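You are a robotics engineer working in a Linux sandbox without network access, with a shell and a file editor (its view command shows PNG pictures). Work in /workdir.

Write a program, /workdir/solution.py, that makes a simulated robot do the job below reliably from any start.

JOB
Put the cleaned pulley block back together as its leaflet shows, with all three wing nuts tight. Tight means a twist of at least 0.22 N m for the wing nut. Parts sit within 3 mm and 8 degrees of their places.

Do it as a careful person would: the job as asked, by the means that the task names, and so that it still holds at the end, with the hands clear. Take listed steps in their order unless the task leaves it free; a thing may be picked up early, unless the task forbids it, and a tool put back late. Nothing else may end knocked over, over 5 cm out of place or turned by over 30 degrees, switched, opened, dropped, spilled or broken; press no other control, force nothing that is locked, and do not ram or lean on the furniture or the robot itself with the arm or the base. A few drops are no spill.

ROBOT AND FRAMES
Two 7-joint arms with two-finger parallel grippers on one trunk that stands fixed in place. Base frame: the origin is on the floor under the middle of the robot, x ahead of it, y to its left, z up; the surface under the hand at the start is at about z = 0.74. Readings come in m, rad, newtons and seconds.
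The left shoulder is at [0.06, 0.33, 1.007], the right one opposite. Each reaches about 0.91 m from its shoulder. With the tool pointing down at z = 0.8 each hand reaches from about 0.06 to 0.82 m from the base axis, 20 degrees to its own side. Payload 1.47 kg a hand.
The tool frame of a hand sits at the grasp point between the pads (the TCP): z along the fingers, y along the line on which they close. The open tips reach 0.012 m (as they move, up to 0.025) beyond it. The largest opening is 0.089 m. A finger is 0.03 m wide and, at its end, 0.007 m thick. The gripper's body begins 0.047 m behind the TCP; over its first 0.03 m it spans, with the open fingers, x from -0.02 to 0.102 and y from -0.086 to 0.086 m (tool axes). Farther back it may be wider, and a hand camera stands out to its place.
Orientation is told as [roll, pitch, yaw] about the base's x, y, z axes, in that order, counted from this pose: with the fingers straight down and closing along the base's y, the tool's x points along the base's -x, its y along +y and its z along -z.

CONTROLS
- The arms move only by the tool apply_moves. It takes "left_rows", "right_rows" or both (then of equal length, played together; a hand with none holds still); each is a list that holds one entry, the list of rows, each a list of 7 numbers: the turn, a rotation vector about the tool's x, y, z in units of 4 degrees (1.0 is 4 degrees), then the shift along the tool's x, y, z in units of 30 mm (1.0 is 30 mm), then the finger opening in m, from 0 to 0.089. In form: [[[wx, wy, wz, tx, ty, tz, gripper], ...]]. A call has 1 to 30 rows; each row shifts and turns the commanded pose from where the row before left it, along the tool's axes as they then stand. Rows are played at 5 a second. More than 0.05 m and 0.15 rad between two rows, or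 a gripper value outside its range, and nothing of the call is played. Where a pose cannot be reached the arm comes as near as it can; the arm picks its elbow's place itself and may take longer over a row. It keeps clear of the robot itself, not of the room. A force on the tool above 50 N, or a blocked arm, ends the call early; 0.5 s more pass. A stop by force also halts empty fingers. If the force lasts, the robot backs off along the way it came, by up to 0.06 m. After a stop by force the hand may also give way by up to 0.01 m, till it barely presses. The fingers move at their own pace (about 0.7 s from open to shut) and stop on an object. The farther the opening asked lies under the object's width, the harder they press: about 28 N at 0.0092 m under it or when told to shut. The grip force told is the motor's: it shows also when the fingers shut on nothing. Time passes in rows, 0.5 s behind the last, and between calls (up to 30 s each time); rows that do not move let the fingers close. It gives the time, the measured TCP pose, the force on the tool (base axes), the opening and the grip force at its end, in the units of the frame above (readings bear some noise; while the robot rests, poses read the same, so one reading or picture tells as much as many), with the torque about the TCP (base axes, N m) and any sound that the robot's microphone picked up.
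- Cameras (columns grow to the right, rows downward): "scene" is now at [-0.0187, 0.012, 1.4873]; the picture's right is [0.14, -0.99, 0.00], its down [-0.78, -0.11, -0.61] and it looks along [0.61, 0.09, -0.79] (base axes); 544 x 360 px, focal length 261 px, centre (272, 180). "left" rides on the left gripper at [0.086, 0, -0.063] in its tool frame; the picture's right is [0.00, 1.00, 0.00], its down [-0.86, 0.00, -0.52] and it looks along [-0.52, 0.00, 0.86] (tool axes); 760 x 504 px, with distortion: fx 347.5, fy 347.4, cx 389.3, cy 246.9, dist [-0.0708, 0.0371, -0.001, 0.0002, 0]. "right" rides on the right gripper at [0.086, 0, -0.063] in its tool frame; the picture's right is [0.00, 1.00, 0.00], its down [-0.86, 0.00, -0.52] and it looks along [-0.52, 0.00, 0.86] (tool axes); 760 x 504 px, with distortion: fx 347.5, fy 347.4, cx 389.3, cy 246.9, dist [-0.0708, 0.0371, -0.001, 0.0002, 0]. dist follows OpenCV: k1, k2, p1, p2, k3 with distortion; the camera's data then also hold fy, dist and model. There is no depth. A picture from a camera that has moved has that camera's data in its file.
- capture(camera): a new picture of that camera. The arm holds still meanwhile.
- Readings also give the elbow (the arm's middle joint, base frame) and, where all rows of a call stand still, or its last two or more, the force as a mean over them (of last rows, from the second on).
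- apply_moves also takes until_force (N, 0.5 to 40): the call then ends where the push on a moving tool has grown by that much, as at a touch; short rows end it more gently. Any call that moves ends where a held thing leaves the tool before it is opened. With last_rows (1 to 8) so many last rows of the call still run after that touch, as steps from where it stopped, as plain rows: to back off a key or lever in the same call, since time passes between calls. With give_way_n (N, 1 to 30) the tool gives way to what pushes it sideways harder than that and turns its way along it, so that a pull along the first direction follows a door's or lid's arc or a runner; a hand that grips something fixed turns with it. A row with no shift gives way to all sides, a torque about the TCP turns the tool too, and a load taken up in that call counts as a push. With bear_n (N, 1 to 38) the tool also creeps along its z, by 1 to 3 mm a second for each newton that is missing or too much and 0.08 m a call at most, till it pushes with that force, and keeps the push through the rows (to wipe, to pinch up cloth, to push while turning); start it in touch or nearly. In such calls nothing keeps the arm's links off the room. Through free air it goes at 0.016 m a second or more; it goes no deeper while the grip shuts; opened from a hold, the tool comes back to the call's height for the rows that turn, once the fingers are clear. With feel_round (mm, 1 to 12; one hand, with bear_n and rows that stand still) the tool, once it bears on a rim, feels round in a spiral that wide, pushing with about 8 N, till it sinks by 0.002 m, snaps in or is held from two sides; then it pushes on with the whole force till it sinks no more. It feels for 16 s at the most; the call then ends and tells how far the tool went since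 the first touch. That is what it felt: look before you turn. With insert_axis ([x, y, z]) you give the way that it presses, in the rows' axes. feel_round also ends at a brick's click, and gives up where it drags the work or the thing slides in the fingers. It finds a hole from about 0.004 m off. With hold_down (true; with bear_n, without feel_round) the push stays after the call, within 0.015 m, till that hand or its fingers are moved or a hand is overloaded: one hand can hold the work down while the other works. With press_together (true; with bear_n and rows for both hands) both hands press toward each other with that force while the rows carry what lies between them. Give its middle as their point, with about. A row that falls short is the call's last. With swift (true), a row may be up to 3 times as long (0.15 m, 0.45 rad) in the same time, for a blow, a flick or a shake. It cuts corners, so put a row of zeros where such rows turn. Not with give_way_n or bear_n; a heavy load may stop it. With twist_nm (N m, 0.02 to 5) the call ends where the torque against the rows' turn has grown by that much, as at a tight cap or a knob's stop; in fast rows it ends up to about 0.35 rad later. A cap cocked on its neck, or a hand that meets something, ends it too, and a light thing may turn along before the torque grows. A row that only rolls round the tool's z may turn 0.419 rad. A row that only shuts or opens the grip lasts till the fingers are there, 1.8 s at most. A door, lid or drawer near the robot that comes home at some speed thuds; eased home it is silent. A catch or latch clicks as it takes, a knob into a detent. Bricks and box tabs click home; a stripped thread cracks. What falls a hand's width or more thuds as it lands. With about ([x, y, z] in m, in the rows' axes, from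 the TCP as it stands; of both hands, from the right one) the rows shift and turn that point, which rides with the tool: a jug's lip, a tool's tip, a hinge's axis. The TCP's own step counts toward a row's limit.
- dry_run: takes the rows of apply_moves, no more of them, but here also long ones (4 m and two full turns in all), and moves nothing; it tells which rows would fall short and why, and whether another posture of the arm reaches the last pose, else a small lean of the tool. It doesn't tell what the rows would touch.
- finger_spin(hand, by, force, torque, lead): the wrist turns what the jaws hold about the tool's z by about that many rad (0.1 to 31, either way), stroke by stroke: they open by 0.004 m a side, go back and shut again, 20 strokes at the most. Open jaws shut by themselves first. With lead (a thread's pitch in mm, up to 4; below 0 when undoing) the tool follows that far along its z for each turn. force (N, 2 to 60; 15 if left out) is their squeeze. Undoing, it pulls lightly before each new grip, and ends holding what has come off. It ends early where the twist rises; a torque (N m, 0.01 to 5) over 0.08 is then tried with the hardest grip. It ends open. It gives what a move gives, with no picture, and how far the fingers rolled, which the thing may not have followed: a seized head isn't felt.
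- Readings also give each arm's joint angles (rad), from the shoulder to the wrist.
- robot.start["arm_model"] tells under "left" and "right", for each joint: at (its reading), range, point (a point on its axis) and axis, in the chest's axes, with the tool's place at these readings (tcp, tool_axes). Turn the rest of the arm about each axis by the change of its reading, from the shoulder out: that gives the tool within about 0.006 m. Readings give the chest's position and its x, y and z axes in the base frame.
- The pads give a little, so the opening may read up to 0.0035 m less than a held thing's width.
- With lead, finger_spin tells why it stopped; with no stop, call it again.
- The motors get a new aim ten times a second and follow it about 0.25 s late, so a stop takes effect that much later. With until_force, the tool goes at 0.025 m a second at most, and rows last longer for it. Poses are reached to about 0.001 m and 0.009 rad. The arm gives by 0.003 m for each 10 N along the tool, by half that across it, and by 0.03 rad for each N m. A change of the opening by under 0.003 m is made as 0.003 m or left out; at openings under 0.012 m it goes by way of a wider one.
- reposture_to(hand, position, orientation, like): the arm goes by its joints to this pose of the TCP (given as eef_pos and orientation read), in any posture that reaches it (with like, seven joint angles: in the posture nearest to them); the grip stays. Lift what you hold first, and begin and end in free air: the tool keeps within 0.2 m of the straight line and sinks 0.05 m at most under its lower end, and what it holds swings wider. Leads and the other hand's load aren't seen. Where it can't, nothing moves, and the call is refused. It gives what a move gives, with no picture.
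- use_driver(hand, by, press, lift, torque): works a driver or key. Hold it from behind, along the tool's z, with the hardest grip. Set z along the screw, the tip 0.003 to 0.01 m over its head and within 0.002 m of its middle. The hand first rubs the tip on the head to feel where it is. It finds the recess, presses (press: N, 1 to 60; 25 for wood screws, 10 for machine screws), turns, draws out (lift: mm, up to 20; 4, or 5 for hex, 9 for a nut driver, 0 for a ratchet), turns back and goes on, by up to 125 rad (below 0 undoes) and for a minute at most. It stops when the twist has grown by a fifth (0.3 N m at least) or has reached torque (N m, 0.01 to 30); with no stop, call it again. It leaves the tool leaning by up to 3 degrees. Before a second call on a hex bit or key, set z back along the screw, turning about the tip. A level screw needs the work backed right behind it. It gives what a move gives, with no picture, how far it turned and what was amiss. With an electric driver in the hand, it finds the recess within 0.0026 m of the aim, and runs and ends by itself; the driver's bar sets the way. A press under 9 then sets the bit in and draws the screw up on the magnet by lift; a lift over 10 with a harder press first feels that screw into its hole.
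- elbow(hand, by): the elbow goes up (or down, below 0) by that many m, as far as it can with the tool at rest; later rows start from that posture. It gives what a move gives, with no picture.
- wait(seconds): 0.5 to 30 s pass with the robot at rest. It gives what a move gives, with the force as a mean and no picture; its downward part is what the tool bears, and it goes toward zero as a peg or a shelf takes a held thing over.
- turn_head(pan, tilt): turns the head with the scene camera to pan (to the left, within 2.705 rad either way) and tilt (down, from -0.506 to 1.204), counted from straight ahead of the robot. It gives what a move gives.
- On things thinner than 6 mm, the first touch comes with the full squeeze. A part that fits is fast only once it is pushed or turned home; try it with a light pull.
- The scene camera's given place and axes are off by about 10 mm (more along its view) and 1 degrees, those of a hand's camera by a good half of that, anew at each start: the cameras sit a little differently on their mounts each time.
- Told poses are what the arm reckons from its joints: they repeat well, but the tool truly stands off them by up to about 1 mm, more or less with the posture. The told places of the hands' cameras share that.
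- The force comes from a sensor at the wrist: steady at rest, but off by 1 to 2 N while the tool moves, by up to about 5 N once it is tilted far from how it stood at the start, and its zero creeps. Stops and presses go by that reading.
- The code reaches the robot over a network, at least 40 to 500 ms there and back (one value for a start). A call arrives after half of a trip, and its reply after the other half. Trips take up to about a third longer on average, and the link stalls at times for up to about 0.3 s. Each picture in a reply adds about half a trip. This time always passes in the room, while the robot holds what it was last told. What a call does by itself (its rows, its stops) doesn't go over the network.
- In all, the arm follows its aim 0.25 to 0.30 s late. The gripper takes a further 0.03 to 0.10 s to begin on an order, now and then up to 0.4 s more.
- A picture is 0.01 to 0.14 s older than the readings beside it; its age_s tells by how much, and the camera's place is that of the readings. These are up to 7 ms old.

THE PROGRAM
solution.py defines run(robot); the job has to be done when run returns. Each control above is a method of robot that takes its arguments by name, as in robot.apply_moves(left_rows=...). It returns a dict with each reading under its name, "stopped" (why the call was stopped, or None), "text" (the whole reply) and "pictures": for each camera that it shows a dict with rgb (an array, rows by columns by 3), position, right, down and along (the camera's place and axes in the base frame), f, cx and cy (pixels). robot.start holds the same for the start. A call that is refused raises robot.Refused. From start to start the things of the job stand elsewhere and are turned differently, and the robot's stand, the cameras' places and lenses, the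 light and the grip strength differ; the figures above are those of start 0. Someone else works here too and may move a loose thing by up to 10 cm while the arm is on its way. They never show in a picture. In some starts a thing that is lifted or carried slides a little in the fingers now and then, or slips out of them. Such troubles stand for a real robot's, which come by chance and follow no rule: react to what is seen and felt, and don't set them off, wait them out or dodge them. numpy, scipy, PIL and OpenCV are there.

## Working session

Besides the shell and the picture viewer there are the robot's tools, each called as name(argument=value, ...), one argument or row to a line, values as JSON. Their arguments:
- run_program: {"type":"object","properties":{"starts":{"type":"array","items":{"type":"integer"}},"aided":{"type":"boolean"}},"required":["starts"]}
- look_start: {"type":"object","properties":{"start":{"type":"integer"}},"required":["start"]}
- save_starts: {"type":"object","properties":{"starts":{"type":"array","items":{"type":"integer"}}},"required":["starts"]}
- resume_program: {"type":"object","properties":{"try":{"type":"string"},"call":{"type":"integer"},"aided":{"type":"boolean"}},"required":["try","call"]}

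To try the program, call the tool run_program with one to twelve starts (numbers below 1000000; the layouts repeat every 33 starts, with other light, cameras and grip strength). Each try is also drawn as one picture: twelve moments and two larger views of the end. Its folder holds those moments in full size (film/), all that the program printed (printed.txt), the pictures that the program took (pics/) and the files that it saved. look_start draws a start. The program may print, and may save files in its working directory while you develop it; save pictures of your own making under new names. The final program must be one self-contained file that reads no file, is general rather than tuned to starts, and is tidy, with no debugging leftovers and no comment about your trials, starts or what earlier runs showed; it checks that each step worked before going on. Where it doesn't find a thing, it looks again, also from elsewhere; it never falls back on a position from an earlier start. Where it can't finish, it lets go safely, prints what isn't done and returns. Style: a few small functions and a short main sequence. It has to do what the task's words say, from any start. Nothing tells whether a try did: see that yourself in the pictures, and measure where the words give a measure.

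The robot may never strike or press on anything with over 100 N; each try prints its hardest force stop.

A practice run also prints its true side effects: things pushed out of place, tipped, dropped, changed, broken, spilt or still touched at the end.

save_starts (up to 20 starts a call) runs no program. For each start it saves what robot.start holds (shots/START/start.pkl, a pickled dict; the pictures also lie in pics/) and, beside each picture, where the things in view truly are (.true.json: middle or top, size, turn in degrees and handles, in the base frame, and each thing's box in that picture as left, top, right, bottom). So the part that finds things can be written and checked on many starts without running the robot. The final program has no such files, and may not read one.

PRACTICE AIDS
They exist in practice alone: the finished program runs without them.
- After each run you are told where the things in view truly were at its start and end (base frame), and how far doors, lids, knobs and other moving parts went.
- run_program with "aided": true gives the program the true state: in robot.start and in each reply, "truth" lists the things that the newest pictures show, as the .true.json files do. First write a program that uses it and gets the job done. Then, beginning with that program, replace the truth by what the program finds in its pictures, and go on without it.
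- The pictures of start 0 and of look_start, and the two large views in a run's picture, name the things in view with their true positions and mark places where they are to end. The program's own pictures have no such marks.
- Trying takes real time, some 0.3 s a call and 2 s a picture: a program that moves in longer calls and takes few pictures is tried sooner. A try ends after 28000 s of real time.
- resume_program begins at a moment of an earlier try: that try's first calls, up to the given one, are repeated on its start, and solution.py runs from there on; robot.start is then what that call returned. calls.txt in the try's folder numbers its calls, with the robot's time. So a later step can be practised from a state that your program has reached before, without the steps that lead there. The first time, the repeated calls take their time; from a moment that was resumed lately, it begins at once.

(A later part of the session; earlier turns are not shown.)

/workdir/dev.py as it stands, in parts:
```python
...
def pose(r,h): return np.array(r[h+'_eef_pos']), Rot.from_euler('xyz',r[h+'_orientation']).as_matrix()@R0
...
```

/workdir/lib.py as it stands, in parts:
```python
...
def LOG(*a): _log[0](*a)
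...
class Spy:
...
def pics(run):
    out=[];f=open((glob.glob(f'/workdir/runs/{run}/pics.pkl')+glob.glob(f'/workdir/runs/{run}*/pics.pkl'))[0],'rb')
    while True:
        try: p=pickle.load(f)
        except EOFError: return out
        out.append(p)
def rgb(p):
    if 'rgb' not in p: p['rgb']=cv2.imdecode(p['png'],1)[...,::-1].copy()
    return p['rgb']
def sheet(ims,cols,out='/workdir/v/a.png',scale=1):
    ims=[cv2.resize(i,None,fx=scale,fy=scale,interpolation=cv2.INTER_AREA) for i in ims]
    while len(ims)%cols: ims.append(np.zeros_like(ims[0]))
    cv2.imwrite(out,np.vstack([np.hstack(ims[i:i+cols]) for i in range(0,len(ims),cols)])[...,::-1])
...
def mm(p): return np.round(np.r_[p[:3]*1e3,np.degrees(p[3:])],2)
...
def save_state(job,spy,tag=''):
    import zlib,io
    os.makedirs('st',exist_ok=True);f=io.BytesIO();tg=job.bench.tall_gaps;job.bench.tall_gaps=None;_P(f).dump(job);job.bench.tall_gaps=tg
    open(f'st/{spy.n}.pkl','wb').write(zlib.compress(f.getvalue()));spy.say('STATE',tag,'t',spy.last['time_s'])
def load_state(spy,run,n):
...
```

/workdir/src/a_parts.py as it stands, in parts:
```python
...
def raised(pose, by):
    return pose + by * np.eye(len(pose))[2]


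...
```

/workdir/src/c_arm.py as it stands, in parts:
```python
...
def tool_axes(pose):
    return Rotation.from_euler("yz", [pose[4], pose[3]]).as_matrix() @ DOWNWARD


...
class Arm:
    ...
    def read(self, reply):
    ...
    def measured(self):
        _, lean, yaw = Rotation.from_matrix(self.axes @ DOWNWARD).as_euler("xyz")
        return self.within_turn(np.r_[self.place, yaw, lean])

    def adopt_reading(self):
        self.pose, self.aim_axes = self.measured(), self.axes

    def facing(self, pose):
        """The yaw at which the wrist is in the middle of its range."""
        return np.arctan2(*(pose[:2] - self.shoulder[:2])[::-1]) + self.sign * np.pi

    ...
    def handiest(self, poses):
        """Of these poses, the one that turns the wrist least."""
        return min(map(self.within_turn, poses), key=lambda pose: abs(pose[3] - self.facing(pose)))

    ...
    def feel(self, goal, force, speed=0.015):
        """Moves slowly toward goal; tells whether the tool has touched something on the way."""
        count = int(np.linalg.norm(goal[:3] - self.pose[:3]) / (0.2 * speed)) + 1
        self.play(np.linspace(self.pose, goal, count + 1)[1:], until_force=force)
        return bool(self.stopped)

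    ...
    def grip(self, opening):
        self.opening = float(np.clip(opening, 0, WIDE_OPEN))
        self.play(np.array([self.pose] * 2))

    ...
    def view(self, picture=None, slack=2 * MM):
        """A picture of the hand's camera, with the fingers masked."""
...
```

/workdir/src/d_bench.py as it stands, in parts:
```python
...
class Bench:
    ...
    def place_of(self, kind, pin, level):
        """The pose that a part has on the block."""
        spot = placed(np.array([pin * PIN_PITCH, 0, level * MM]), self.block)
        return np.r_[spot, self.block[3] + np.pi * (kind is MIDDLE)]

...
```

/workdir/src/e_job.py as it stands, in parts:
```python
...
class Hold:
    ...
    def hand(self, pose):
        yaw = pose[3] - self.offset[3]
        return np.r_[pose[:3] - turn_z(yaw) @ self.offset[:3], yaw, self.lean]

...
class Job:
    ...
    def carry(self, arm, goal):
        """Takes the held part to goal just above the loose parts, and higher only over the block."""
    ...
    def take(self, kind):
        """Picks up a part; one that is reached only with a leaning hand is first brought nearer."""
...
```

View /workdir/runs/015_start0/film.png

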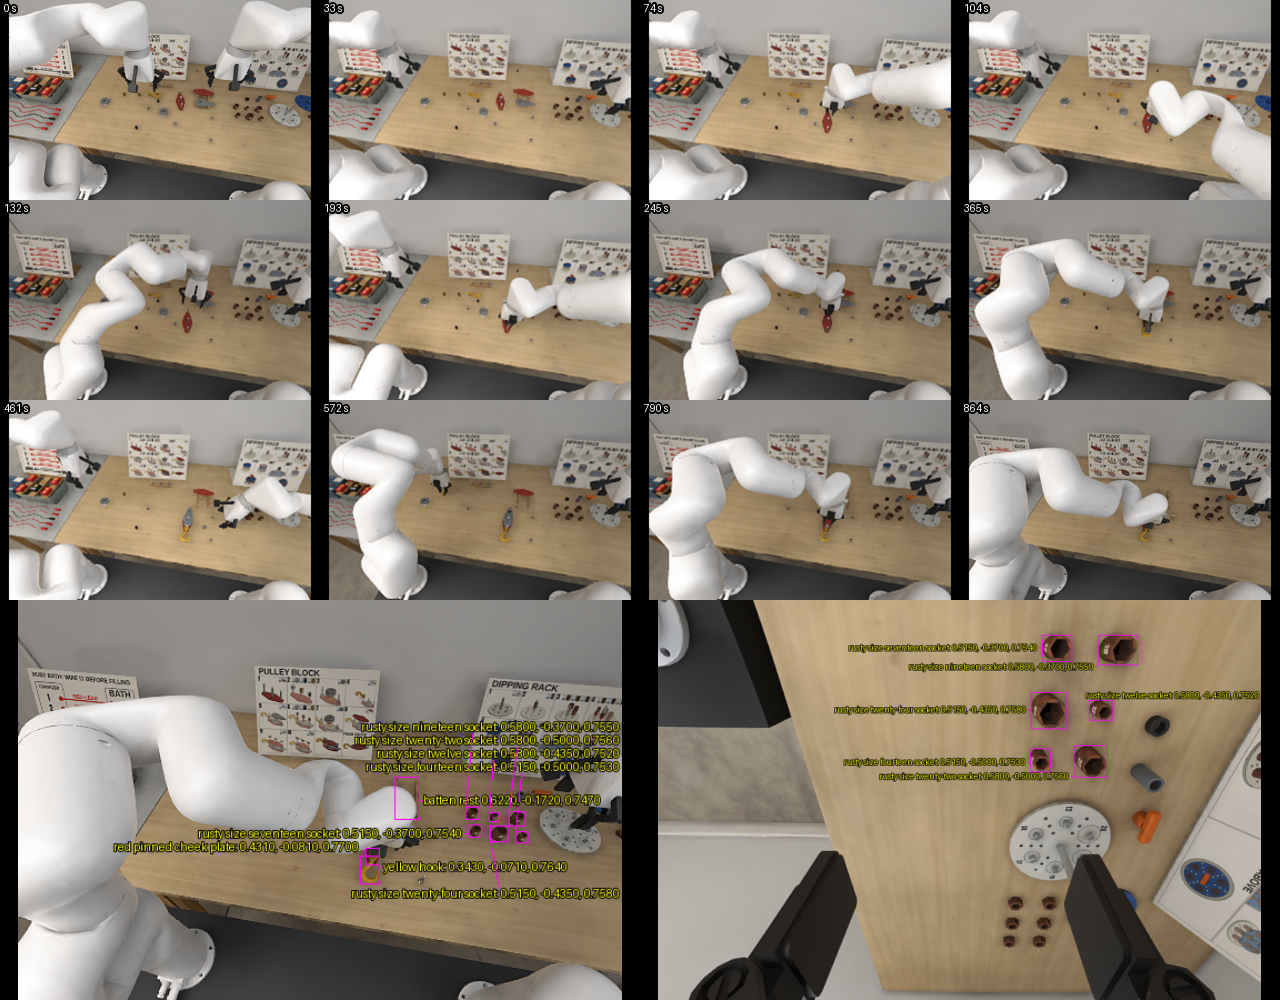

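```bash
cd /workdir && for s in 4 13; do echo == $s; ./lg 015_start$s | grep -v -E '^(left|right)_|locate|hover|gripped|survey|STATE' | cut -c1-160; done; for s in 9 22; do echo == $s; ./lg 015_start$s | grep -v -E '^(left|right)_|survey' | sed -n '/STATE sheave/,$p' | cut -c1-160 | head -50; done
```

```text
== 4
[50] mount left [ 2.21 -1.05  7.87 13.59  4.79  0.99] [419.54  11.08 740.   178.2 ]
[68] mount right [-3.43 -9.87  0.03 -1.76  6.17 -1.23] [419.44  11.93 740.   178.15]
[70] block right [ 0.08 -0.13  0.    0.02] 0.97 0.98
[79] seat collar True [ 0.18  0.47 -0.1  -0.39 -0.11] [-0.3  0.8  0.8]
[83] block right [-0.18  0.07  0.   -0.24] 0.98 0.98
[83] on collar 0.78 [0. 0. 0. 0.]
[92] seat spacer True [ 0.32 -0.18 -0.1  -0.03 -0.17] [0.2 0.4 0.7]
[96] block right [ 0.06 -0.3   0.   -0.19] 0.97 0.99
[96] on spacer 0.73 [0.6 0.  0.  0. ]
[105] seat bush True [-0.2   0.12  0.1   0.16  0.  ] [-0.2  0.6  1.2]
[109] block right [-0.44 -0.04  0.    0.02] 0.98 0.96
[109] on bush 0.92 [0. 0. 0. 0.]
[112] block left [-0.22 -0.7   0.    0.02] 0.97 0.92
[121] seat sheave True [ 0.35 -0.7   0.    0.13  0.11] [0.  0.3 0.2]
[125] block left [ 0.11 -0.25  0.    0.08] 0.97 0.87
[125] on sheave 0.99 [ 0.   -0.69  0.    0.  ]
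[127] press [-0.19  0.52  0.38  0.05  0.11]
[130] block left [-0.14  0.21  0.   -0.08] 0.96 0.87
[139] seat hook True [ 0.3   0.34 -0.1   0.33  0.23] [-0.2  0.1  1.1]
[145] block left [ 0.17 -0.07  0.    0.02] 0.98 0.88
[145] on hook 0.85 [-1.96  0.    0.    2.15]
[148] block right [ 0.21  0.81  0.   -0.06] 0.98 1.0
[157] seat middle plate True [ 0.19  0.53 -0.1  -0.06  0.  ] [0.2 0.9 0.9]
[162] block right [ 0.1   0.17  0.   -0.04] 0.92 0.8
[162] on middle plate 0.78 [-2.  0.  0.  0.]
[171] seat collar True [0.46 0.37 0.9  0.09 0.  ] [-0.5  0.8  2.3]
[175] block right [-0.22 -0.16  0.    0.03] 0.9 0.82
[175] on collar 0.93 [0. 0. 0. 0.]
[178] block left [ 0.21 -0.64  0.    0.19] 0.87 0.79
[187] seat spacer True [ 0.43 -0.55 -0.    0.16 -0.11] [-0.1  0.1  0.6]
[191] block left [ 0.05 -0.5   0.   -0.02] 0.87 0.7
[191] on spacer 0.69 [-0.6 -0.6  0.   0. ]
[200] seat bush True [ 0.29  0.6  -0.3  -0.22 -0.11] [ 0.4 -0.1  0.5]
[204] block left [0.14 0.5  0.   0.07] 0.9 0.73
[204] on bush 0.99 [0. 0. 0. 0.]
[213] seat sheave True [0.09 0.2  3.9  0.4  0.11] [-0.1 -0.2 -1.6]
[217] block left [-0.04 -0.35  0.   -0.08] 0.87 0.77
[217] on sheave 0.98 [0.69 0.   0.   0.  ]
[219] press [0.49 0.05 4.08 0.14 0.  ]
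[220] pressed [ 1.39 -3.25  0.58  0.02  0.29]
[225] block right [ 0.01  0.82  0.   -0.24] 0.9 0.77
[230] drawn 25.0 [-94.55   4.81   0.28   0.22  -0.02] None
[240] seat cover plate True [ 0.5   0.15  0.8  -0.09 -0.17] [0.3 1.2 0.2]
[244] block right [ 0.24 -0.25  0.   -0.06] 0.98 0.96
[244] on cover plate 0.96 [0. 0. 0. 0.]
[249] block left [-0.27 -0.32  0.    0.23] 0.99 0.8
[258] seat washer True [ 0.11 -0.36  4.6   0.09  0.18] [-0.5  0.3  1.1]
[262] block left [ 0.61 -0.07  0.   -0.05] 0.92 0.8
[262] on washer 0.85 [0.  0.6 0.  0. ]
[271] seat washer True [ 0.08 -0.25  8.6   0.14  0.3 ] [-0.3  0.   0.1]
[272] felt round [-1.02  1.55  3.8  -0.72 -0.22] [ 2.1 -5.6  7.4] time_s: 727.3
[277] block left [-0.97  0.89  0.    0.14] 0.88 0.65
[277] on washer 0.97 [-0.6  0.   0.   0. ]
[280] block right [-0.16  0.51  0.   -0.15] 0.85 0.82
[289] seat washer True [ 0.2  -0.09  5.1   0.16  0.32] [0.1 1.6 0.4]
[293] block right [-0.22  0.11  0.   -0.13] 0.81 0.81
[293] on washer 0.72 [-1.2  0.   0.   0. ]
== 13
[53] mount left [  0.59   0.86   1.21  -5.29 -13.97  -8.02] [430.12   1.84 740.    90.19]
[71] mount right [ 3.46 -4.22  9.35  6.28 -9.64 -4.2 ] [429.7    0.12 740.    90.37]
[74] block right [0.1  0.22 0.   0.03] 0.96 1.0
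[83] seat collar True [ 0.35  0.14 -0.2   0.11  0.29] [ 0.5 -0.3  1.5]
[87] block right [0.05 0.62 0.   0.02] 0.97 1.0
[87] on collar 0.84 [0.  0.6 0.  0. ]
[92] block left [ 0.12  1.09  0.   -0.11] 0.91 0.95
[101] seat spacer True [ 0.47 -0.46  0.1  -0.24  0.11] [-0.2  0.3  0.9]
[105] block left [-0.01  0.11  0.    0.  ] 0.93 0.93
[105] on spacer 0.78 [0.6 0.6 0.  0. ]
[114] seat bush True [ 0.17 -0.38 -0.1  -0.18 -0.11] [-0.4  0.3  0.5]
[118] block left [ 0.05 -0.09  0.   -0.07] 0.91 0.92
[118] on bush 0.96 [0. 0. 0. 0.]
[127] seat sheave True [-0.3  -0.09  0.   -0.23 -0.11] [-0.1  0.1 -1.4]
[131] block left [-0.17  0.06  0.   -0.01] 0.93 0.93
[131] on sheave 0.99 [0. 0. 0. 0.]
[133] press [ 0.43 -0.1   0.12  0.07  0.06]
[137] block right [ 0.05 -1.38  0.    0.18] 0.98 0.99
[158] seat hook True [ 0.08  0.51 -0.5  -0.18  0.  ] [1.  0.2 1.3]
[163] block right [-0.03 -0.08  0.    0.07] 0.96 0.98
[163] on hook 0.41 [0.   1.96 0.   0.  ]
[188] block left [-0.01  1.46  0.   -0.15] 0.9 0.9
[192] TROUBLE the hook has been moved
[195] block left [ 0.09 -0.02  0.   -0.02] 0.93 0.89
[195] on hook 0.93 [0.   1.96 0.   0.  ]
[198] block right [-0.4  -1.31  0.    0.14] 0.98 0.99
[207] seat middle plate True [ 0.11  0.47  0.1  -0.3   0.11] [ 0.4 -0.7  2.1]
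[211] block right [-0.17 -0.19  0.   -0.11] 0.89 0.83
[211] on middle plate 0.92 [0. 0. 0. 0.]
[220] seat collar True [ 0.7  -0.11  0.3   0.16  0.23] [ 0.3 -0.1  2.9]
[224] block right [ 0.17  0.36  0.   -0.1 ] 0.83 0.71
[224] on collar 0.8 [-0.6 -0.6  0.   0. ]
[227] block left [0.36 1.12 0.   0.4 ] 0.83 0.6
[236] seat spacer True [-0.22 -0.35  0.   -0.34 -0.11] [-0.7  0.3  0.7]
[240] block left [ 0.03  0.26  0.   -0.65] 0.81 0.65
[240] on spacer 0.66 [0.6 0.6 0.  0. ]
[249] seat bush True [ 0.04 -0.05 -0.1  -0.32 -0.11] [-0.8 -0.3  1. ]
[253] block left [-0.13 -0.3   0.    0.57] 0.81 0.68
[253] on bush 0.99 [0. 0. 0. 0.]
[263] seat sheave True [ 0.78 -0.5  15.2  -0.26 -0.23] [-0.4  0.3 -2. ]
[264] felt round [ 0.98 -1.3  12.5  -0.95  0.17] [2.6 1.8 4.3] time_s: 617.4
[265] seat sheave True [ 0.98 -1.2  12.6  -1.06  0.17] [-0.1  0.6 -2.1]
[266] felt round [ 3.58 -0.1  11.8  -1.75  0.11] [-5.4  6.1 10.7] time_s: 636.0
[272] block left [ 2.7  -0.39  0.   -3.52] 0.83 0.62
[272] on sheave 0.67 [0.69 0.69 0.   0.  ]
[274] press [ 0.89 -0.07 11.66  0.05  0.11]
[275] pressed [ 4.09 -2.07 -0.04  0.05  0.11]
[280] block right [-0.26 -1.47  0.   -0.23] 0.88 0.75
[289] seat cover plate True [ 0.23 -0.09  0.7  -0.09  0.17] [ 0.7 -0.7  0. ]
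[293] block right [0.23 0.07 0.   0.03] 0.99 1.0
[293] on cover plate 0.96 [0. 0. 0. 0.]
[296] block left [ 0.1   1.21  0.   -0.34] 0.93 0.79
[305] seat washer True [ 0.01 -0.31  4.   -0.1   0.13] [-0.8  0.   0.3]
[309] block left [-0.06 -0.19  0.    0.42] 0.79 0.83
[309] on washer 0.71 [ 0.  -1.2  0.   0. ]
[318] seat washer True [ 0.03  0.57  4.    0.17 -0.1 ] [-0.7  0.   0. ]
[322] block left [-0.21  0.13  0.   -0.09] 0.82 0.79
[322] on washer 0.97 [0. 0. 0. 0.]
[331] seat washer True [ 0.68 -0.47  3.3   0.09 -0.23] [-0.9  0.4  0.7]
[335] block left [0.09 0.39 0.   0.11] 0.78 0.74
[335] on washer 0.82 [0.6 1.2 0.  0. ]
== 9
[134] STATE sheave t 346.1
[136] block left [-0.17  0.07  0.    0.01] 0.97 0.89
[138] locate hook 0.74 0.98 0.64 [731.74 327.92 740.   -99.45] True
[140] hover hook left 0.0 0.77 [ 0.   -1.96  0.   -2.15]
[142] gripped 0.024 [-0.31  0.62  0.57  0.04 -0.  ]
[143] TROUBLE the left arm has not got where it was sent
[147] block left [ 0.19 -0.17  0.    0.06] 0.97 0.93
[147] on hook -0.08 [  1.96  -1.96   0.   -17.19]
[149] locate hook 0.74 0.98 0.68 [540.87  68.37 740.    74.01] True
[151] hover hook left 0.0 0.76 [0.   1.96 0.   0.  ]
[153] gripped 0.024 [-0.08 -0.53 -0.2  -0.1   0.  ]
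[156] seat hook True [ 0.19 -0.38 -0.4  -0.16 -0.11] [0.  0.4 0.3]
[161] block left [-0.14 -0.01  0.   -0.18] 0.96 0.75
[161] on hook 0.41 [1.96 0.   0.   0.  ]
[184] block right [1.04 0.01 0.   0.39] 0.95 0.65
[186] locate hook 0.74 0.77 0.4 [484.85 -20.52 740.     0.05] True
[188] hover hook right 0.0 0.63 [-1.96  0.    0.   -2.15]
[189] touch [ 0.57  0.6   3.62 -0.15  0.  ]
[191] gripped 0.0236 [ 0.37 -0.4   4.42  0.38  0.11]
[194] seat hook True [-0.19  0.26 23.3   0.15 -0.11] [-0.7 -0.5  0.2]
[195] felt round [ 0.21 -4.34 -0.5   0.33 -0.11] [-0.4 -0.2  0.8] time_s: 502.7
[199] block right [18.78  2.68  0.    1.96] 0.63 0.86
[201] block right [-0.37 -0.41  0.    0.05] 0.95 0.85
[201] on hook -0.04 [ 1.96  1.96  0.   -6.45]
[225] locate hook 0.74 0.98 0.69 [487.17 -31.51 740.     0.18] True
[227] hover hook right 0.0 0.89 [0. 0. 0. 0.]
[228] touch [ 0.35  0.79 20.3   0.02  0.  ]
[228] TROUBLE the fingers have met something over the hook
[231] block right [ 0.14  0.62  0.   -0.09] 0.96 0.88
[231] on hook -0.04 [ 1.96  0.    0.   10.74]
[233] locate hook 0.74 0.98 0.69 [487.29 -31.76 740.     0.38] True
[235] hover hook right 0.0 0.9 [ 0.   -1.96  0.    2.15]
[236] touch [ 0.67  0.47 20.31  0.12 -0.11]
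[236] TROUBLE the fingers have met something over the hook
[239] block right [ 0.22  0.08  0.   -0.18] 0.95 0.85
[239] on hook -0.02 [ 1.96  0.    0.   10.74]
[241] locate hook 0.74 0.98 0.69 [487.15 -31.65 740.     0.41] True
[243] hover hook right 0.0 0.9 [ 0.   -1.96  0.    2.15]
[244] touch [ 0.63  0.05 20.16  0.03  0.  ]
[244] TROUBLE the fingers have met something over the hook
[247] block right [-0.29 -0.05  0.    0.04] 0.96 0.89
[247] on hook -0.03 [ 1.96  0.    0.   10.74]
== 22
[145] STATE sheave t 300.7
[147] block left [-0.21 -0.04  0.   -0.02] 0.96 0.88
[149] locate hook 0.74 0.98 0.72 [606.82 370.77 740.    49.18] True
[151] hover hook left 0.0 0.94 [0. 0. 0. 0.]
[153] gripped 0.0239 [-0.79  1.03 -0.12  0.18  0.11]
[156] seat hook True [ 0.45 -0.03 -0.2  -0.3  -0.23] [-0.4  0.3  0.1]
[160] block left [ 0.34  0.21  0.   -0.  ] 0.96 0.8
[160] on hook 0.46 [ 1.96  0.    0.   -6.45]
[183] block right [-0.76 -0.25  0.   -0.07] 0.96 0.61
[187] locate hook 0.74 0.75 0.4 [485.27 -31.27 740.    -0.15] True
[189] hover hook right 0.0 0.54 [-1.96  0.    0.    0.  ]
[191] gripped 0.0236 [ 0.64 -0.99  2.14 -0.17  0.23]
[194] seat hook True [ 0.58 -0.18 27.   -0.22 -0.11] [ 0.3  0.3 -0.3]
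[195] felt round [ -5.12  -0.28 -17.2   -0.22  -0.17] [-0.4 -0.1 -0.1] time_s: 401.6
[195] TROUBLE the hook has not gone down its pin
[201] block right [ 0.31 -1.74  0.    1.42] 0.95 0.71
[201] on hook 0.4 [ 1.96  0.    0.   -4.3 ]
[203] locate hook 0.74 0.76 0.36 [486.85 -31.52 740.     2.83] True
[205] hover hook right 0.0 0.53 [-1.96  0.    0.    0.  ]
[207] gripped 0.0236 [ 0.54  0.12  2.11  0.07 -0.17]
[210] seat hook True [-0.34  0.65 26.9   0.08  0.  ] [-0.3  0.  -0.2]
[211] felt round [ -2.54   1.35 -17.     0.14  -0.4 ] [-0.2 -0.4 -0.2] time_s: 435.2
[211] TROUBLE the hook has not gone down its pin
[217] block right [-0.63  0.6   0.   -0.91] 0.97 0.9
[217] on hook 0.41 [1.96 0.   0.   0.  ]
[219] locate hook 0.74 0.76 0.39 [486.4  -32.19 740.     2.79] True
[221] hover hook right 0.0 0.54 [-1.96  0.    0.    0.  ]
[223] gripped 0.0236 [ 0.63  0.3   1.82 -0.07 -0.11]
[226] seat hook True [ 0.73  0.34 25.9  -0.03  0.  ] [-0.1  0.1 -0.1]
[227] felt round [ -2.87   0.74 -16.7   -0.14   0.17] [ 0.  -0.1  0.3] time_s: 468.5
[227] TROUBLE the hook has not gone down its pin
[233] block right [-0.74 -1.61  0.    0.87] 0.95 0.74
[233] on hook 0.4 [1.96 0.   0.   0.  ]
[235] locate hook 0.74 0.76 0.33 [483.36 -32.72 740.     6.73] True
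[237] hover hook right 0.0 0.55 [ 0.   -1.96  0.    0.  ]
[239] gripped 0.0236 [0.44 0.08 1.89 0.18 0.11]
[242] seat hook True [ 0.24  0.14 25.5   0.05 -0.11] [ 0.   0.1 -0.1]
[243] felt round [ -4.86  -1.36 -16.7   -0.06   1.09] [-1.1 -0.1  1. ] time_s: 505.4
[243] TROUBLE the hook has not gone down its pin
[249] block right [-7.75 -1.6   0.    3.05] 0.59 0.21
[251] block right [-14.38  -4.5    0.     0.01] 0.94 0.83
[253] block right [ 0.21 -0.48  0.   -0.14] 0.91 0.81
[253] on hook 0.01 [ 1.96 -1.96  0.   -4.3 ]
[255] locate hook 0.74 0.98 0.51 [487.1  -29.28 740.   -14.01] True
[257] hover hook right 0.0 0.71 [-3.93  0.    0.    0.  ]
[258] touch [ 0.24  0.61 13.13  0.23  0.11]
[258] TROUBLE the fingers have met something over the hook
[261] block right [-0.09  0.2   0.    0.14] 0.97 0.87
[261] on hook -0.01 [1.96 0.   0.   0.  ]
```

```bash
cd /workdir && cat > t13.py <<'E'
from lib import *
ims=[]
for run,n,st in (('015_start13',163,None),('015_start9',161,None),('015_start22',160,None),('015_start0',153,None)):
    P=[p for p in pics(run) if p['n']==n][0]
    ims.append(rgb(P))
sheet(ims,2)
E
python t13.py
```

```text
(no output)
```

View /workdir/v/a.png

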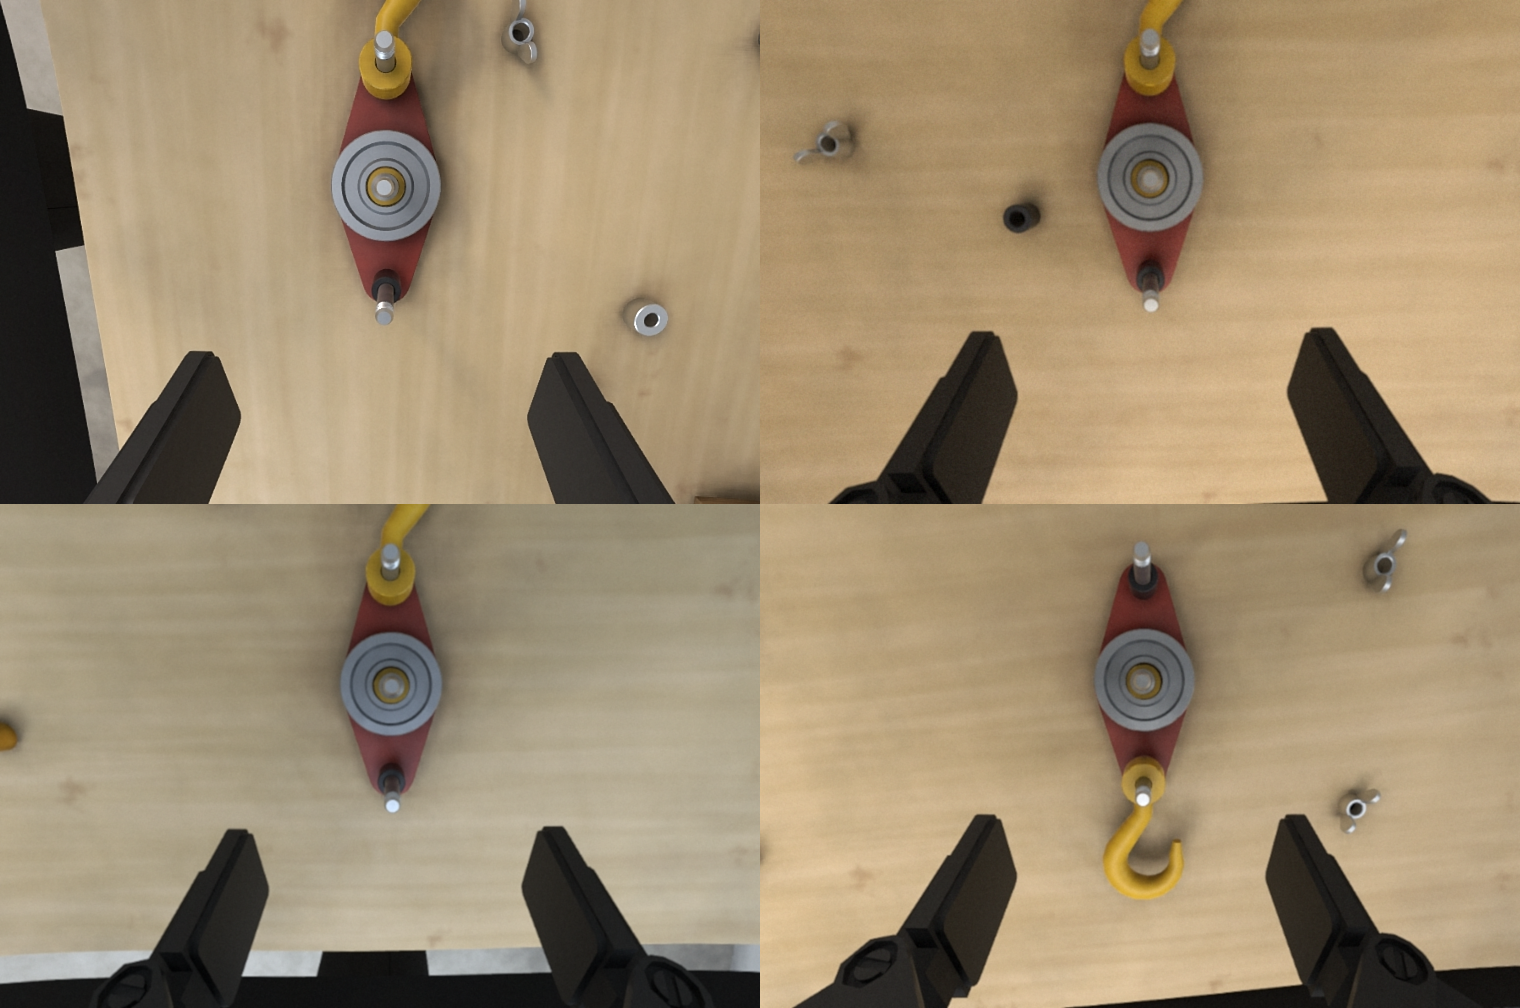

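```bash
cd /workdir && cat > t13.py <<'E'
from lib import *
ims=[]
P=pics('015_start0')
for n in (237,254,262,278,280,344):
    p=[p for p in P if p['n']==n][0]
    ims.append(rgb(p)[0:380,230:560])
sheet(ims,3,scale=1.5)
E
python t13.py; grep -E '^\[(24[6-9]|25[0-9]|26[0-2]|27[0-4])\]' runs/015_start0/log.txt | cut -c1-230
```

```text
[246]     apply l 29  [0.4339, -0.0815, 0.8363] [0.3, 0.0, 174.2] F [0.2, 0.4, -1.9] M [-0.06, 0.02, 0.02] w 0.0548 28.3 q [0.31, 0.51, 0.59, 1.85, -0.35, 0.89, 0.96] t 620.9 
[247]     apply l 3  [0.4329, -0.0817, 0.8358] [-0.2, -0.2, 173.8] F [0.2, 0.5, -1.4] M [-0.09, 0.03, 0.03] w 0.0548 27.7 q [0.32, 0.51, 0.59, 1.84, -0.36, 0.9, 0.96] t 622.4 
[248]     apply l 3 {'until_force': 4} [0.4323, -0.0816, 0.8267] [-0.2, -0.2, 173.7] F [-0.2, 0.2, -1.4] M [-0.05, -0.05, 0.02] w 0.0548 27.8 q [0.3, 0.54, 0.61, 1.85, -0.39, 0.88, 0.98] t 623.8 
[249]     apply l 12 {'until_force': 5} [0.4323, -0.0822, 0.8084] [-0.2, -0.2, 173.7] F [-0.3, 0.1, -1.3] M [-0.02, -0.07, 0.02] w 0.0548 27.7 q [0.31, 0.57, 0.59, 1.85, -0.41, 0.85, 1.0] t 626.2 stopped in row 8 (left hand): the 
[249] seat sheave True [ 0.66 -1.01 18.   -0.12 -0.17] [-0.3  0.1 -1.3]
[250]     apply l 5 {'bear_n': 35, 'feel_round': 3, 'insert_axis': [0.0029999955000020247, 0.003999971333403366, 0.9999875000500413]} [0.4324, -0.0806, 0.7894] [0.0, -0.2, 173.7] F [-1.7, 0.9, 0.9] M [-0.06, -0.12, 0.01] w 0.054 2
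[250] felt round [ 0.76  0.59 -1.   -0.12 -0.23] [-1.7  0.9  0.9] time_s: 633.1
[251]     apply l 2  [0.4326, -0.0803, 0.7887] [0.1, -0.2, 173.7] F [-0.8, 0.0, 0.3] M [0.0, -0.13, 0.02] w 0.0616 0.0 q [0.33, 0.6, 0.56, 1.87, -0.42, 0.8, 1.0] t 634.6 
[252]     apply l 5  [0.4331, -0.0805, 0.8596] [0.1, -0.1, 173.7] F [0.0, 0.2, 0.1] M [-0.04, -0.03, 0.03] w 0.0616 0.1 q [0.3, 0.47, 0.61, 1.83, -0.33, 0.94, 0.94] t 636.4 
[253]     apply l 14  [0.3723, -0.0749, 0.8614] [0.0, 19.9, 173.9] F [-0.3, -0.1, -0.1] M [0.0, -0.05, 0.02] w 0.0876 0.0 q [0.44, 0.2, 0.55, 2.22, -0.66, 0.62, 1.38] t 640.3 
[254]    pic 66
[254] block left [ 0.14  0.97  0.   -0.31] 0.87 0.65
[254] on sheave 0.98 [0. 0. 0. 0.]
[255]     apply l 10  [0.4318, -0.0801, 0.8335] [0.1, -0.1, 173.5] F [0.1, 0.0, 0.4] M [0.0, -0.01, 0.03] w 0.0296 0.0 q [0.33, 0.5, 0.57, 1.86, -0.34, 0.88, 0.95] t 643.7 
[256]     apply l 7 {'until_force': 5} [0.4308, -0.0808, 0.8101] [0.1, -0.1, 173.5] F [-0.3, 0.5, 1.3] M [-0.05, -0.07, 0.03] w 0.0296 0.1 q [0.32, 0.55, 0.57, 1.87, -0.39, 0.84, 0.98] t 646.1 stopped in row 7 (left hand): the for
[256] press [-0.54 -0.55  1.3  -0.04 -0.11]
[257]     apply l 14 {'until_force': 38} [0.4323, -0.0842, 0.8092] [-0.6, -0.1, 173.2] F [-1.6, 0.4, 2.1] M [-0.08, -0.1, 0.01] w 0.0264 0.2 q [0.34, 0.56, 0.56, 1.84, -0.4, 0.86, 0.98] t 649.5 stopped in row 13 (left hand): the f
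[257] pressed [ 0.96 -3.95  0.4  -0.32 -0.11]
[258]     apply l 5  [0.4324, -0.0843, 0.8595] [0.3, 0.1, 173.3] F [-0.1, 0.1, 0.1] M [-0.01, -0.03, 0.03] w 0.0296 0.0 q [0.31, 0.47, 0.6, 1.83, -0.32, 0.94, 0.94] t 651.4 
[258] STATE sheave t 651.4
[259]     apply l 24  [0.4195, 0.4411, 1.0168] [-0.3, 0.3, 90.2] F [-0.5, -0.1, -0.1] M [0.01, -0.1, 0.02] w 0.0296 0.1 q [-0.25, -0.35, -0.05, 2.24, -0.01, 1.24, -1.86] t 657.1 
[260]     apply l 3  [0.4191, 0.4408, 1.0181] [-0.3, 0.3, 90.2] F [-0.5, -0.3, 0.0] M [0.04, -0.1, 0.01] w 0.0296 0.1 q [-0.25, -0.35, -0.05, 2.24, -0.01, 1.24, -1.86] t 658.6 
[261]     apply r 23  [0.3722, -0.0732, 0.8612] [-0.1, 20.0, 173.5] F [0.7, -0.1, 0.5] M [0.01, 0.12, -0.02] w 0.0876 0.3 q [0.42, -0.17, 0.35, 2.63, -0.45, 0.49, 1.26] t 664.0 
[262]    pic 67
[262] block right [-0.42  1.82  0.   -2.73] 0.7 0.51
[270]     apply r 3 {'until_force': 4} [0.4315, -0.0784, 0.8218] [-0.1, 0.2, 170.5] F [0.3, 0.0, -1.5] M [0.01, 0.05, -0.01] w 0.0596 28.1 q [0.98, 0.17, -0.38, 2.31, 0.1, 0.67, 0.69] t 684.5 
[271]     apply r 7 {'until_force': 5} [0.4321, -0.0786, 0.8178] [0.0, 0.0, 170.6] F [0.2, 0.0, -1.7] M [0.0, 0.04, -0.02] w 0.0596 28.0 q [0.97, 0.18, -0.38, 2.31, 0.11, 0.67, 0.68] t 686.1 stopped in row 4 (right hand): the forc
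[271] seat cover plate True [ 0.24 -0.04 14.   -0.21  0.  ] [ 0.2  0.  -1.7]
[272]     apply r 5 {'bear_n': 10, 'feel_round': 3, 'insert_axis': [-0.0, -0.0, 1.0]} [0.4319, -0.0792, 0.8121] [0.0, -0.4, 171.2] F [0.7, 0.1, -0.9] M [0.03, 0.04, 0.01] w 0.0596 27.8 q [0.96, 0.2, -0.37, 2.31, 0.12, 0.66, 0.65] 
[272] felt round [ 0.04 -0.64  8.3   0.42 -0.4 ] [ 0.7  0.1 -0.9] time_s: 689.2
[272] TROUBLE the cover plate has not gone down its pin
[273]     apply r 23  [0.6661, -0.1745, 0.787] [0.1, 0.1, -93.0] F [0.3, 0.0, -1.9] M [0.0, 0.05, -0.02] w 0.0596 28.3 q [0.36, 0.74, -0.14, 1.52, 0.12, 0.89, -1.34] t 694.7 
[274]     apply r 7 {'until_force': 4} [0.6663, -0.1741, 0.7727] [0.0, 0.1, -93.0] F [0.3, -0.1, -0.7] M [0.04, 0.03, -0.03] w 0.0596 28.0 q [0.35, 0.76, -0.13, 1.52, 0.12, 0.86, -1.34] t 697.2 stopped in row 7 (right hand): the f
```

View /workdir/v/a.png

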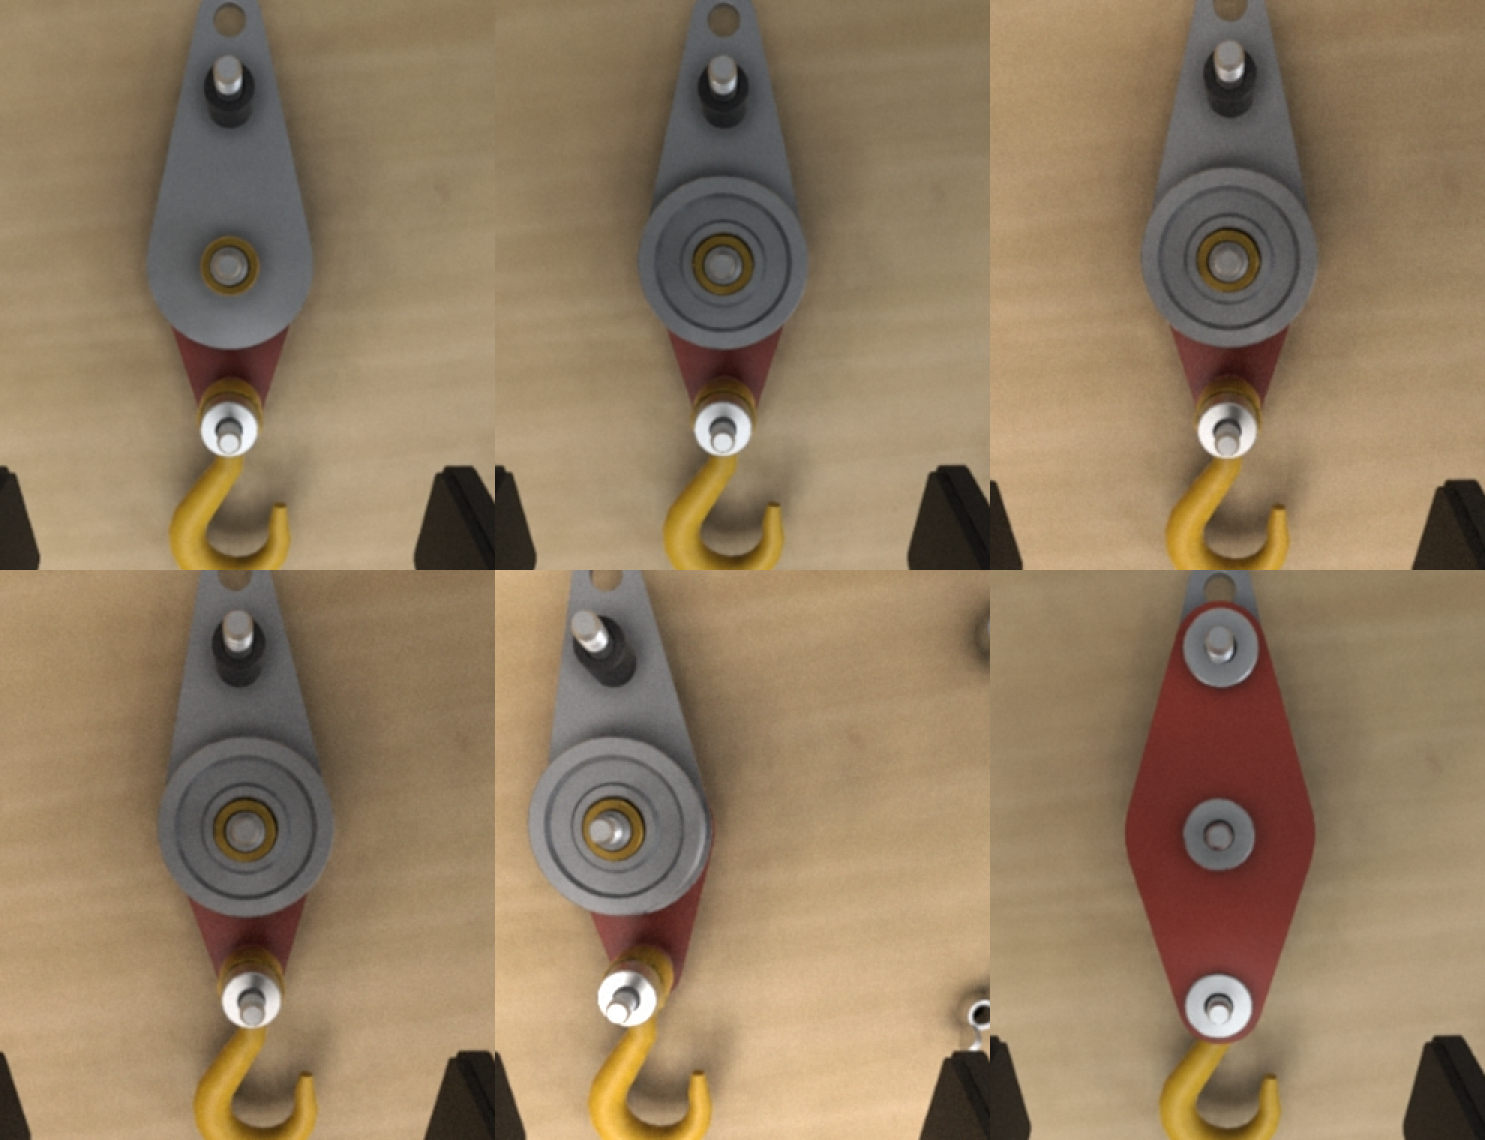

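```bash
cd /workdir && cat > solution.py <<'E'
import sys; sys.path.insert(0,'/workdir')
from lib import *
def run(robot):
    spy=Spy(robot);job=load_state(spy,'015_start4',293)
    arm=job.take(NUT);save_state(job,spy,'nut')
    place=job.bench.place_of(NUT,0,52)
    seat=arm.handiest([arm.hold.hand(place)])
    seat[3]=arm.facing(seat)+np.pi/2
    LOG('hold',mm(arm.hold.offset))
    job.carry(arm,raised(seat,0.02))
    arm.feel(raised(seat,0.011),4,0.02)
    arm.feel(raised(seat,-0.002),3,0.008)
    LOG('touch',mm(arm.measured()-seat))
    save_state(job,spy,'touch')
    def turn(by,**o):
        n=8
        r=spy.apply_moves(**{arm.side+'_rows':[[[0,0,by/n/4,0,0,0,arm.opening]]*n]},**o);arm.read(r)
        arm.pose[3]-=np.radians(by);arm.aim_axes=tool_axes(arm.pose)
        LOG('turn',by,mm(arm.measured()-seat),arm.force,arm.moment,arm.width,r['stopped'])
        return r
    r=turn(180,bear_n=4,twist_nm=0.2);print(r['text'][-600:])
    turn(45,bear_n=4,twist_nm=0.2)
    turn(-45,bear_n=4)
    arm.adopt_reading()
    arm.view()
    arm.grip(0.042);arm.view()
    for i in range(3):
        turn(-180);arm.grip(0);LOG('grip',arm.width,arm.force,mm(arm.measured()-seat))
        turn(180,bear_n=4,twist_nm=0.2);arm.adopt_reading()
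        arm.grip(0.042);arm.view()
    save_state(job,spy,'started')
E
```

```text
(no output)
```

resume_program(
  try="015_start4",
  call=293,
)

```text
start 4: the program ran to its end; ended at 840 s after 30 calls; force stops 0; side effects: none; picture: runs/016_start4/film.png
truly, at the start (base frame, m): red pinned cheek plate middle [0.659, 0.122, 0.77], turned 82.0 degrees; grooved sheave middle [0.486, 0.238, 0.748], turned -81.0 degrees; brass bush middle [0.668, -0.067, 0.749], turned -88.0 degrees; tall black spacer middle [0.73, 0.216, 0.749], turned 161.0 degrees; short silver collar middle [0.442, -0.105, 0.746], turned -141.0 degrees; grooved sheave middle [0.494, 0.343, 0.748], turned -170.0 degrees; brass bush middle [0.707, 0.271, 0.749], turned 23.0 degrees; tall black spacer middle [0.557, -0.019, 0.749], turned -116.0 degrees; short silver collar middle [0.684, -0.109, 0.746], turned -145.0 degrees; yellow hook middle [0.648, 0.413, 0.748], turned -78.0 degrees; grey middle plate middle [0.694, -0.28, 0.756], turned -93.0 degrees; red cover plate middle [0.784, -0.273, 0.756], turned -93.0 degrees; wide washer middle [0.742, 0.107, 0.756], turned -75.0 degrees; wide washer middle [0.757, 0.054, 0.756], turned -75.0 degrees; wide washer middle [0.772, 0.001, 0.756], turned -75.0 degrees; wing nut middle [0.596, -0.131, 0.749], turned -163.0 degrees
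truly, at the end (base frame, m): red pinned cheek plate middle [0.418, 0.013, 0.77], turned 178.0 degrees; grooved sheave middle [0.419, 0.012, 0.775], turned -68.0 degrees; brass bush middle [0.418, 0.012, 0.754], turned -120.0 degrees; tall black spacer middle [0.473, 0.01, 0.776], turned 170.0 degrees; short silver collar middle [0.363, 0.015, 0.78], turned -170.0 degrees; grooved sheave middle [0.418, 0.012, 0.753], turned -172.0 degrees; brass bush middle [0.418, 0.013, 0.776], turned 20.0 degrees; tall black spacer middle [0.473, 0.01, 0.754], turned -148.0 degrees; short silver collar middle [0.363, 0.015, 0.751], turned -163.0 degrees; yellow hook middle [0.33, 0.016, 0.764], turned -1.0 degrees; grey middle plate middle [0.45, 0.012, 0.765], turned -2.0 degrees; red cover plate middle [0.418, 0.012, 0.788], turned 178.0 degrees; wide washer middle [0.363, 0.015, 0.792], turned -78.0 degrees; wide washer middle [0.418, 0.012, 0.792], turned -80.0 degrees; wide washer middle [0.473, 0.01, 0.791], turned -108.0 degrees; wing nut middle [0.418, 0.013, 0.806], turned -47.0 degrees
t_joint angles: [0.569, -0.482, -0.719, 2.22, -0.323, 1.307, -1.576]
left_elbow: [-0.0059, 0.4131, 1.2848]
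right_eef_pos: [0.4181, 0.0128, 0.8255]
right_orientation: [-0.002, 0.0, 2.33]
right_force: [-0.1, 1.5, 2.7]
right_moment: [-0.2, 0.06, 0.03]
right_grip_width: 0.0152
right_grip_force: 28.1
right_joint angles: [0.895, 0.284, -0.136, 2.124, 0.058, 0.735, 1.532]
right_elbow: [0.1482, -0.231, 1.2741]
right joints allow a turn about the tool's z of: [2.094, -5.236]
chest position: [0.0, 0.0, 1.0069]
chest axes: [[1.0, 0.0, 0.0], [0.0, 1.0, 0.0], [0.0, 0.0, 1.0]]
head pan, tilt: [0.037, 0.885]
```

```bash
cd /workdir && cut -c1-330 runs/016_start4/log.txt | sed -e 's/q \[.*\] t/t/' | tail -45; cat > t13.py <<'E'
from lib import *
P=pics('016_start4')
sheet([rgb(p)[150:450,230:560] for p in P[-6:]],3,scale=1.5)
E
python t13.py
```

```text
[297] hover wing nut right 0.0 0.87 [0.6 0.  0.  0. ]
[298]     apply r 7 {'until_force': 6} [0.5956, -0.1312, 0.7673] [0.1, 0.1, -162.9] F [0.3, 1.1, 0.3] M [-0.14, 0.06, 0.0] w 0.0272 0.0 t 788.6 
[299]     apply r 2  [0.5959, -0.1313, 0.7667] [0.1, 0.1, -163.0] F [0.5, 1.0, 0.3] M [-0.16, 0.1, 0.0] w 0.0152 27.5 t 790.1 
[299] gripped 0.0152 [ 0.18 -0.62 -0.12  0.11  0.11]
[299] STATE nut t 790.1
[299] hold [ -0.01   0.   -26.88 179.89]
[300]     apply r 26  [0.4187, 0.0127, 0.8386] [-0.2, 0.0, -46.7] F [0.5, 1.5, 0.0] M [-0.19, 0.09, 0.0] w 0.0152 27.7 t 796.3 
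[301]     apply r 3 {'until_force': 4} [0.4185, 0.0127, 0.8294] [-0.1, 0.0, -46.2] F [0.0, 1.2, 0.1] M [-0.16, 0.02, 0.01] w 0.0152 28.3 t 798.0 
[302]     apply r 9 {'until_force': 3} [0.4187, 0.0125, 0.826] [-0.1, 0.0, -46.2] F [-0.2, 1.1, 0.6] M [-0.17, -0.01, 0.01] w 0.0152 28.3 t 799.9 stopped in row 4 (right hand): the force on the tool changed by as much as 
[302] touch [0.83 0.11 7.3  0.16 0.  ]
[302] STATE touch t 799.9
[303]     apply r 8 {'bear_n': 4, 'twist_nm': 0.2} [0.4181, 0.0128, 0.8255] [-0.1, 0.0, 133.5] F [-0.1, 1.5, 2.7] M [-0.2, 0.06, 0.03] w 0.0152 28.1 t 802.7 
[303] turn 180 [   0.23    0.41    6.8  -180.16    0.  ] [-0.1  1.5  2.7] [-0.2   0.06  0.03] 0.0152 None
[304]     apply r 8 {'bear_n': 4, 'twist_nm': 0.2} [0.4182, 0.0129, 0.8253] [-0.3, -0.1, 88.7] F [-0.7, 2.1, 3.5] M [-0.18, 0.03, 0.03] w 0.0152 27.8 t 805.3 
[304] turn 45 [   0.33    0.51    6.6  -224.97   -0.06] [-0.7  2.1  3.5] [-0.18  0.03  0.03] 0.0152 None
[305]     apply r 8 {'bear_n': 4} [0.4182, 0.0128, 0.8254] [0.0, -0.1, 133.4] F [-0.6, 1.8, 3.5] M [-0.2, 0.04, -0.04] w 0.0152 27.8 t 808.0 
[305] turn -45 [   0.33    0.41    6.7  -180.28   -0.11] [-0.6  1.8  3.5] [-0.2   0.04 -0.04] 0.0152 None
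[306]    pic 2
[307]     apply r 2  [0.4182, 0.0128, 0.8244] [0.0, -0.1, 133.4] F [0.3, 1.3, 0.1] M [-0.17, 0.06, -0.01] w 0.042 0.1 t 810.7 
[308]    pic 3
[309]     apply r 8  [0.418, 0.0124, 0.8243] [0.1, -0.2, -46.2] F [-0.1, 1.7, -0.4] M [-0.24, 0.0, 0.01] w 0.042 0.1 t 814.2 
[309] turn -180 [ 0.14 -0.09  5.59  0.16 -0.23] [-0.1  1.7 -0.4] [-0.24  0.    0.01] 0.042 None
[310]     apply r 2  [0.4182, 0.0125, 0.8244] [0.1, -0.2, -46.5] F [0.5, 1.8, 0.0] M [-0.19, 0.04, 0.0] w 0.0152 28.4 t 816.0 
[310] grip 0.0152 [0.5 1.8 0. ] [ 0.34  0.01  5.69 -0.19 -0.17]
[311]     apply r 8 {'bear_n': 4, 'twist_nm': 0.2} [0.4182, 0.0128, 0.8239] [0.1, 0.1, 133.4] F [-0.7, 1.2, 2.1] M [-0.23, -0.04, 0.03] w 0.0152 27.8 t 818.8 
[311] turn 180 [   0.34    0.31    5.19 -180.28    0.11] [-0.7  1.2  2.1] [-0.23 -0.04  0.03] 0.0152 None
[312]     apply r 2  [0.4181, 0.0127, 0.8226] [0.1, 0.1, 133.4] F [0.6, 1.6, -0.5] M [-0.23, 0.09, 0.0] w 0.042 0.0 t 820.2 
[313]    pic 4
[314]     apply r 8  [0.4178, 0.0122, 0.8222] [0.2, -0.1, -46.2] F [0.1, 0.8, -0.2] M [-0.11, 0.04, 0.0] w 0.042 0.1 t 823.5 
[314] turn -180 [-0.05 -0.29  3.57  0.1  -0.11] [ 0.1  0.8 -0.2] [-0.11  0.04  0.  ] 0.042 None
[315]     apply r 2  [0.4187, 0.0123, 0.8223] [0.2, -0.1, -46.4] F [0.2, 0.9, -0.4] M [-0.14, 0.07, 0.0] w 0.0152 28.1 t 825.4 
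[315] grip 0.0152 [ 0.2  0.9 -0.4] [ 0.85 -0.19  3.67 -0.07 -0.11]
[316]     apply r 8 {'bear_n': 4, 'twist_nm': 0.2} [0.418, 0.0127, 0.8218] [-0.2, 0.0, 133.7] F [-0.4, 1.7, 2.9] M [-0.21, 0.18, 0.0] w 0.0152 28.0 t 828.4 
[316] turn 180 [   0.15    0.21    3.17 -179.99    0.  ] [-0.4  1.7  2.9] [-0.21  0.18  0.  ] 0.0152 None
[317]     apply r 2  [0.4179, 0.0122, 0.8202] [-0.2, 0.0, 133.5] F [0.2, 1.2, 0.1] M [-0.15, 0.05, 0.0] w 0.042 0.1 t 829.8 
[318]    pic 5
[319]     apply r 8  [0.418, 0.0127, 0.8201] [0.2, 0.0, -46.1] F [0.2, 1.1, 0.2] M [-0.14, 0.06, 0.0] w 0.042 0.0 t 833.1 
[319] turn -180 [0.18 0.14 1.37 0.21 0.  ] [0.2 1.1 0.2] [-0.14  0.06  0.  ] 0.042 None
[320]     apply r 2  [0.4183, 0.0122, 0.8201] [0.2, 0.0, -46.4] F [1.5, -0.1, 0.0] M [-0.14, 0.11, -0.02] w 0.0152 27.8 t 834.9 
[320] grip 0.0152 [ 1.5 -0.1  0. ] [ 0.48 -0.36  1.37 -0.07  0.  ]
[321]     apply r 8 {'bear_n': 4, 'twist_nm': 0.2} [0.4177, 0.0128, 0.8192] [0.1, 0.0, 133.5] F [-0.5, -1.2, 3.6] M [-0.17, 0.1, 0.04] w 0.0152 27.9 t 837.9 
[321] turn 180 [  -0.12    0.24    0.47 -180.16    0.  ] [-0.5 -1.2  3.6] [-0.17  0.1   0.04] 0.0152 None
[322]     apply r 2  [0.4191, 0.0126, 0.8174] [0.0, 0.0, 133.8] F [0.6, 1.3, -0.1] M [-0.17, 0.1, 0.0] w 0.042 0.0 t 839.3 
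[323]    pic 6
[323] STATE started t 839.3
```

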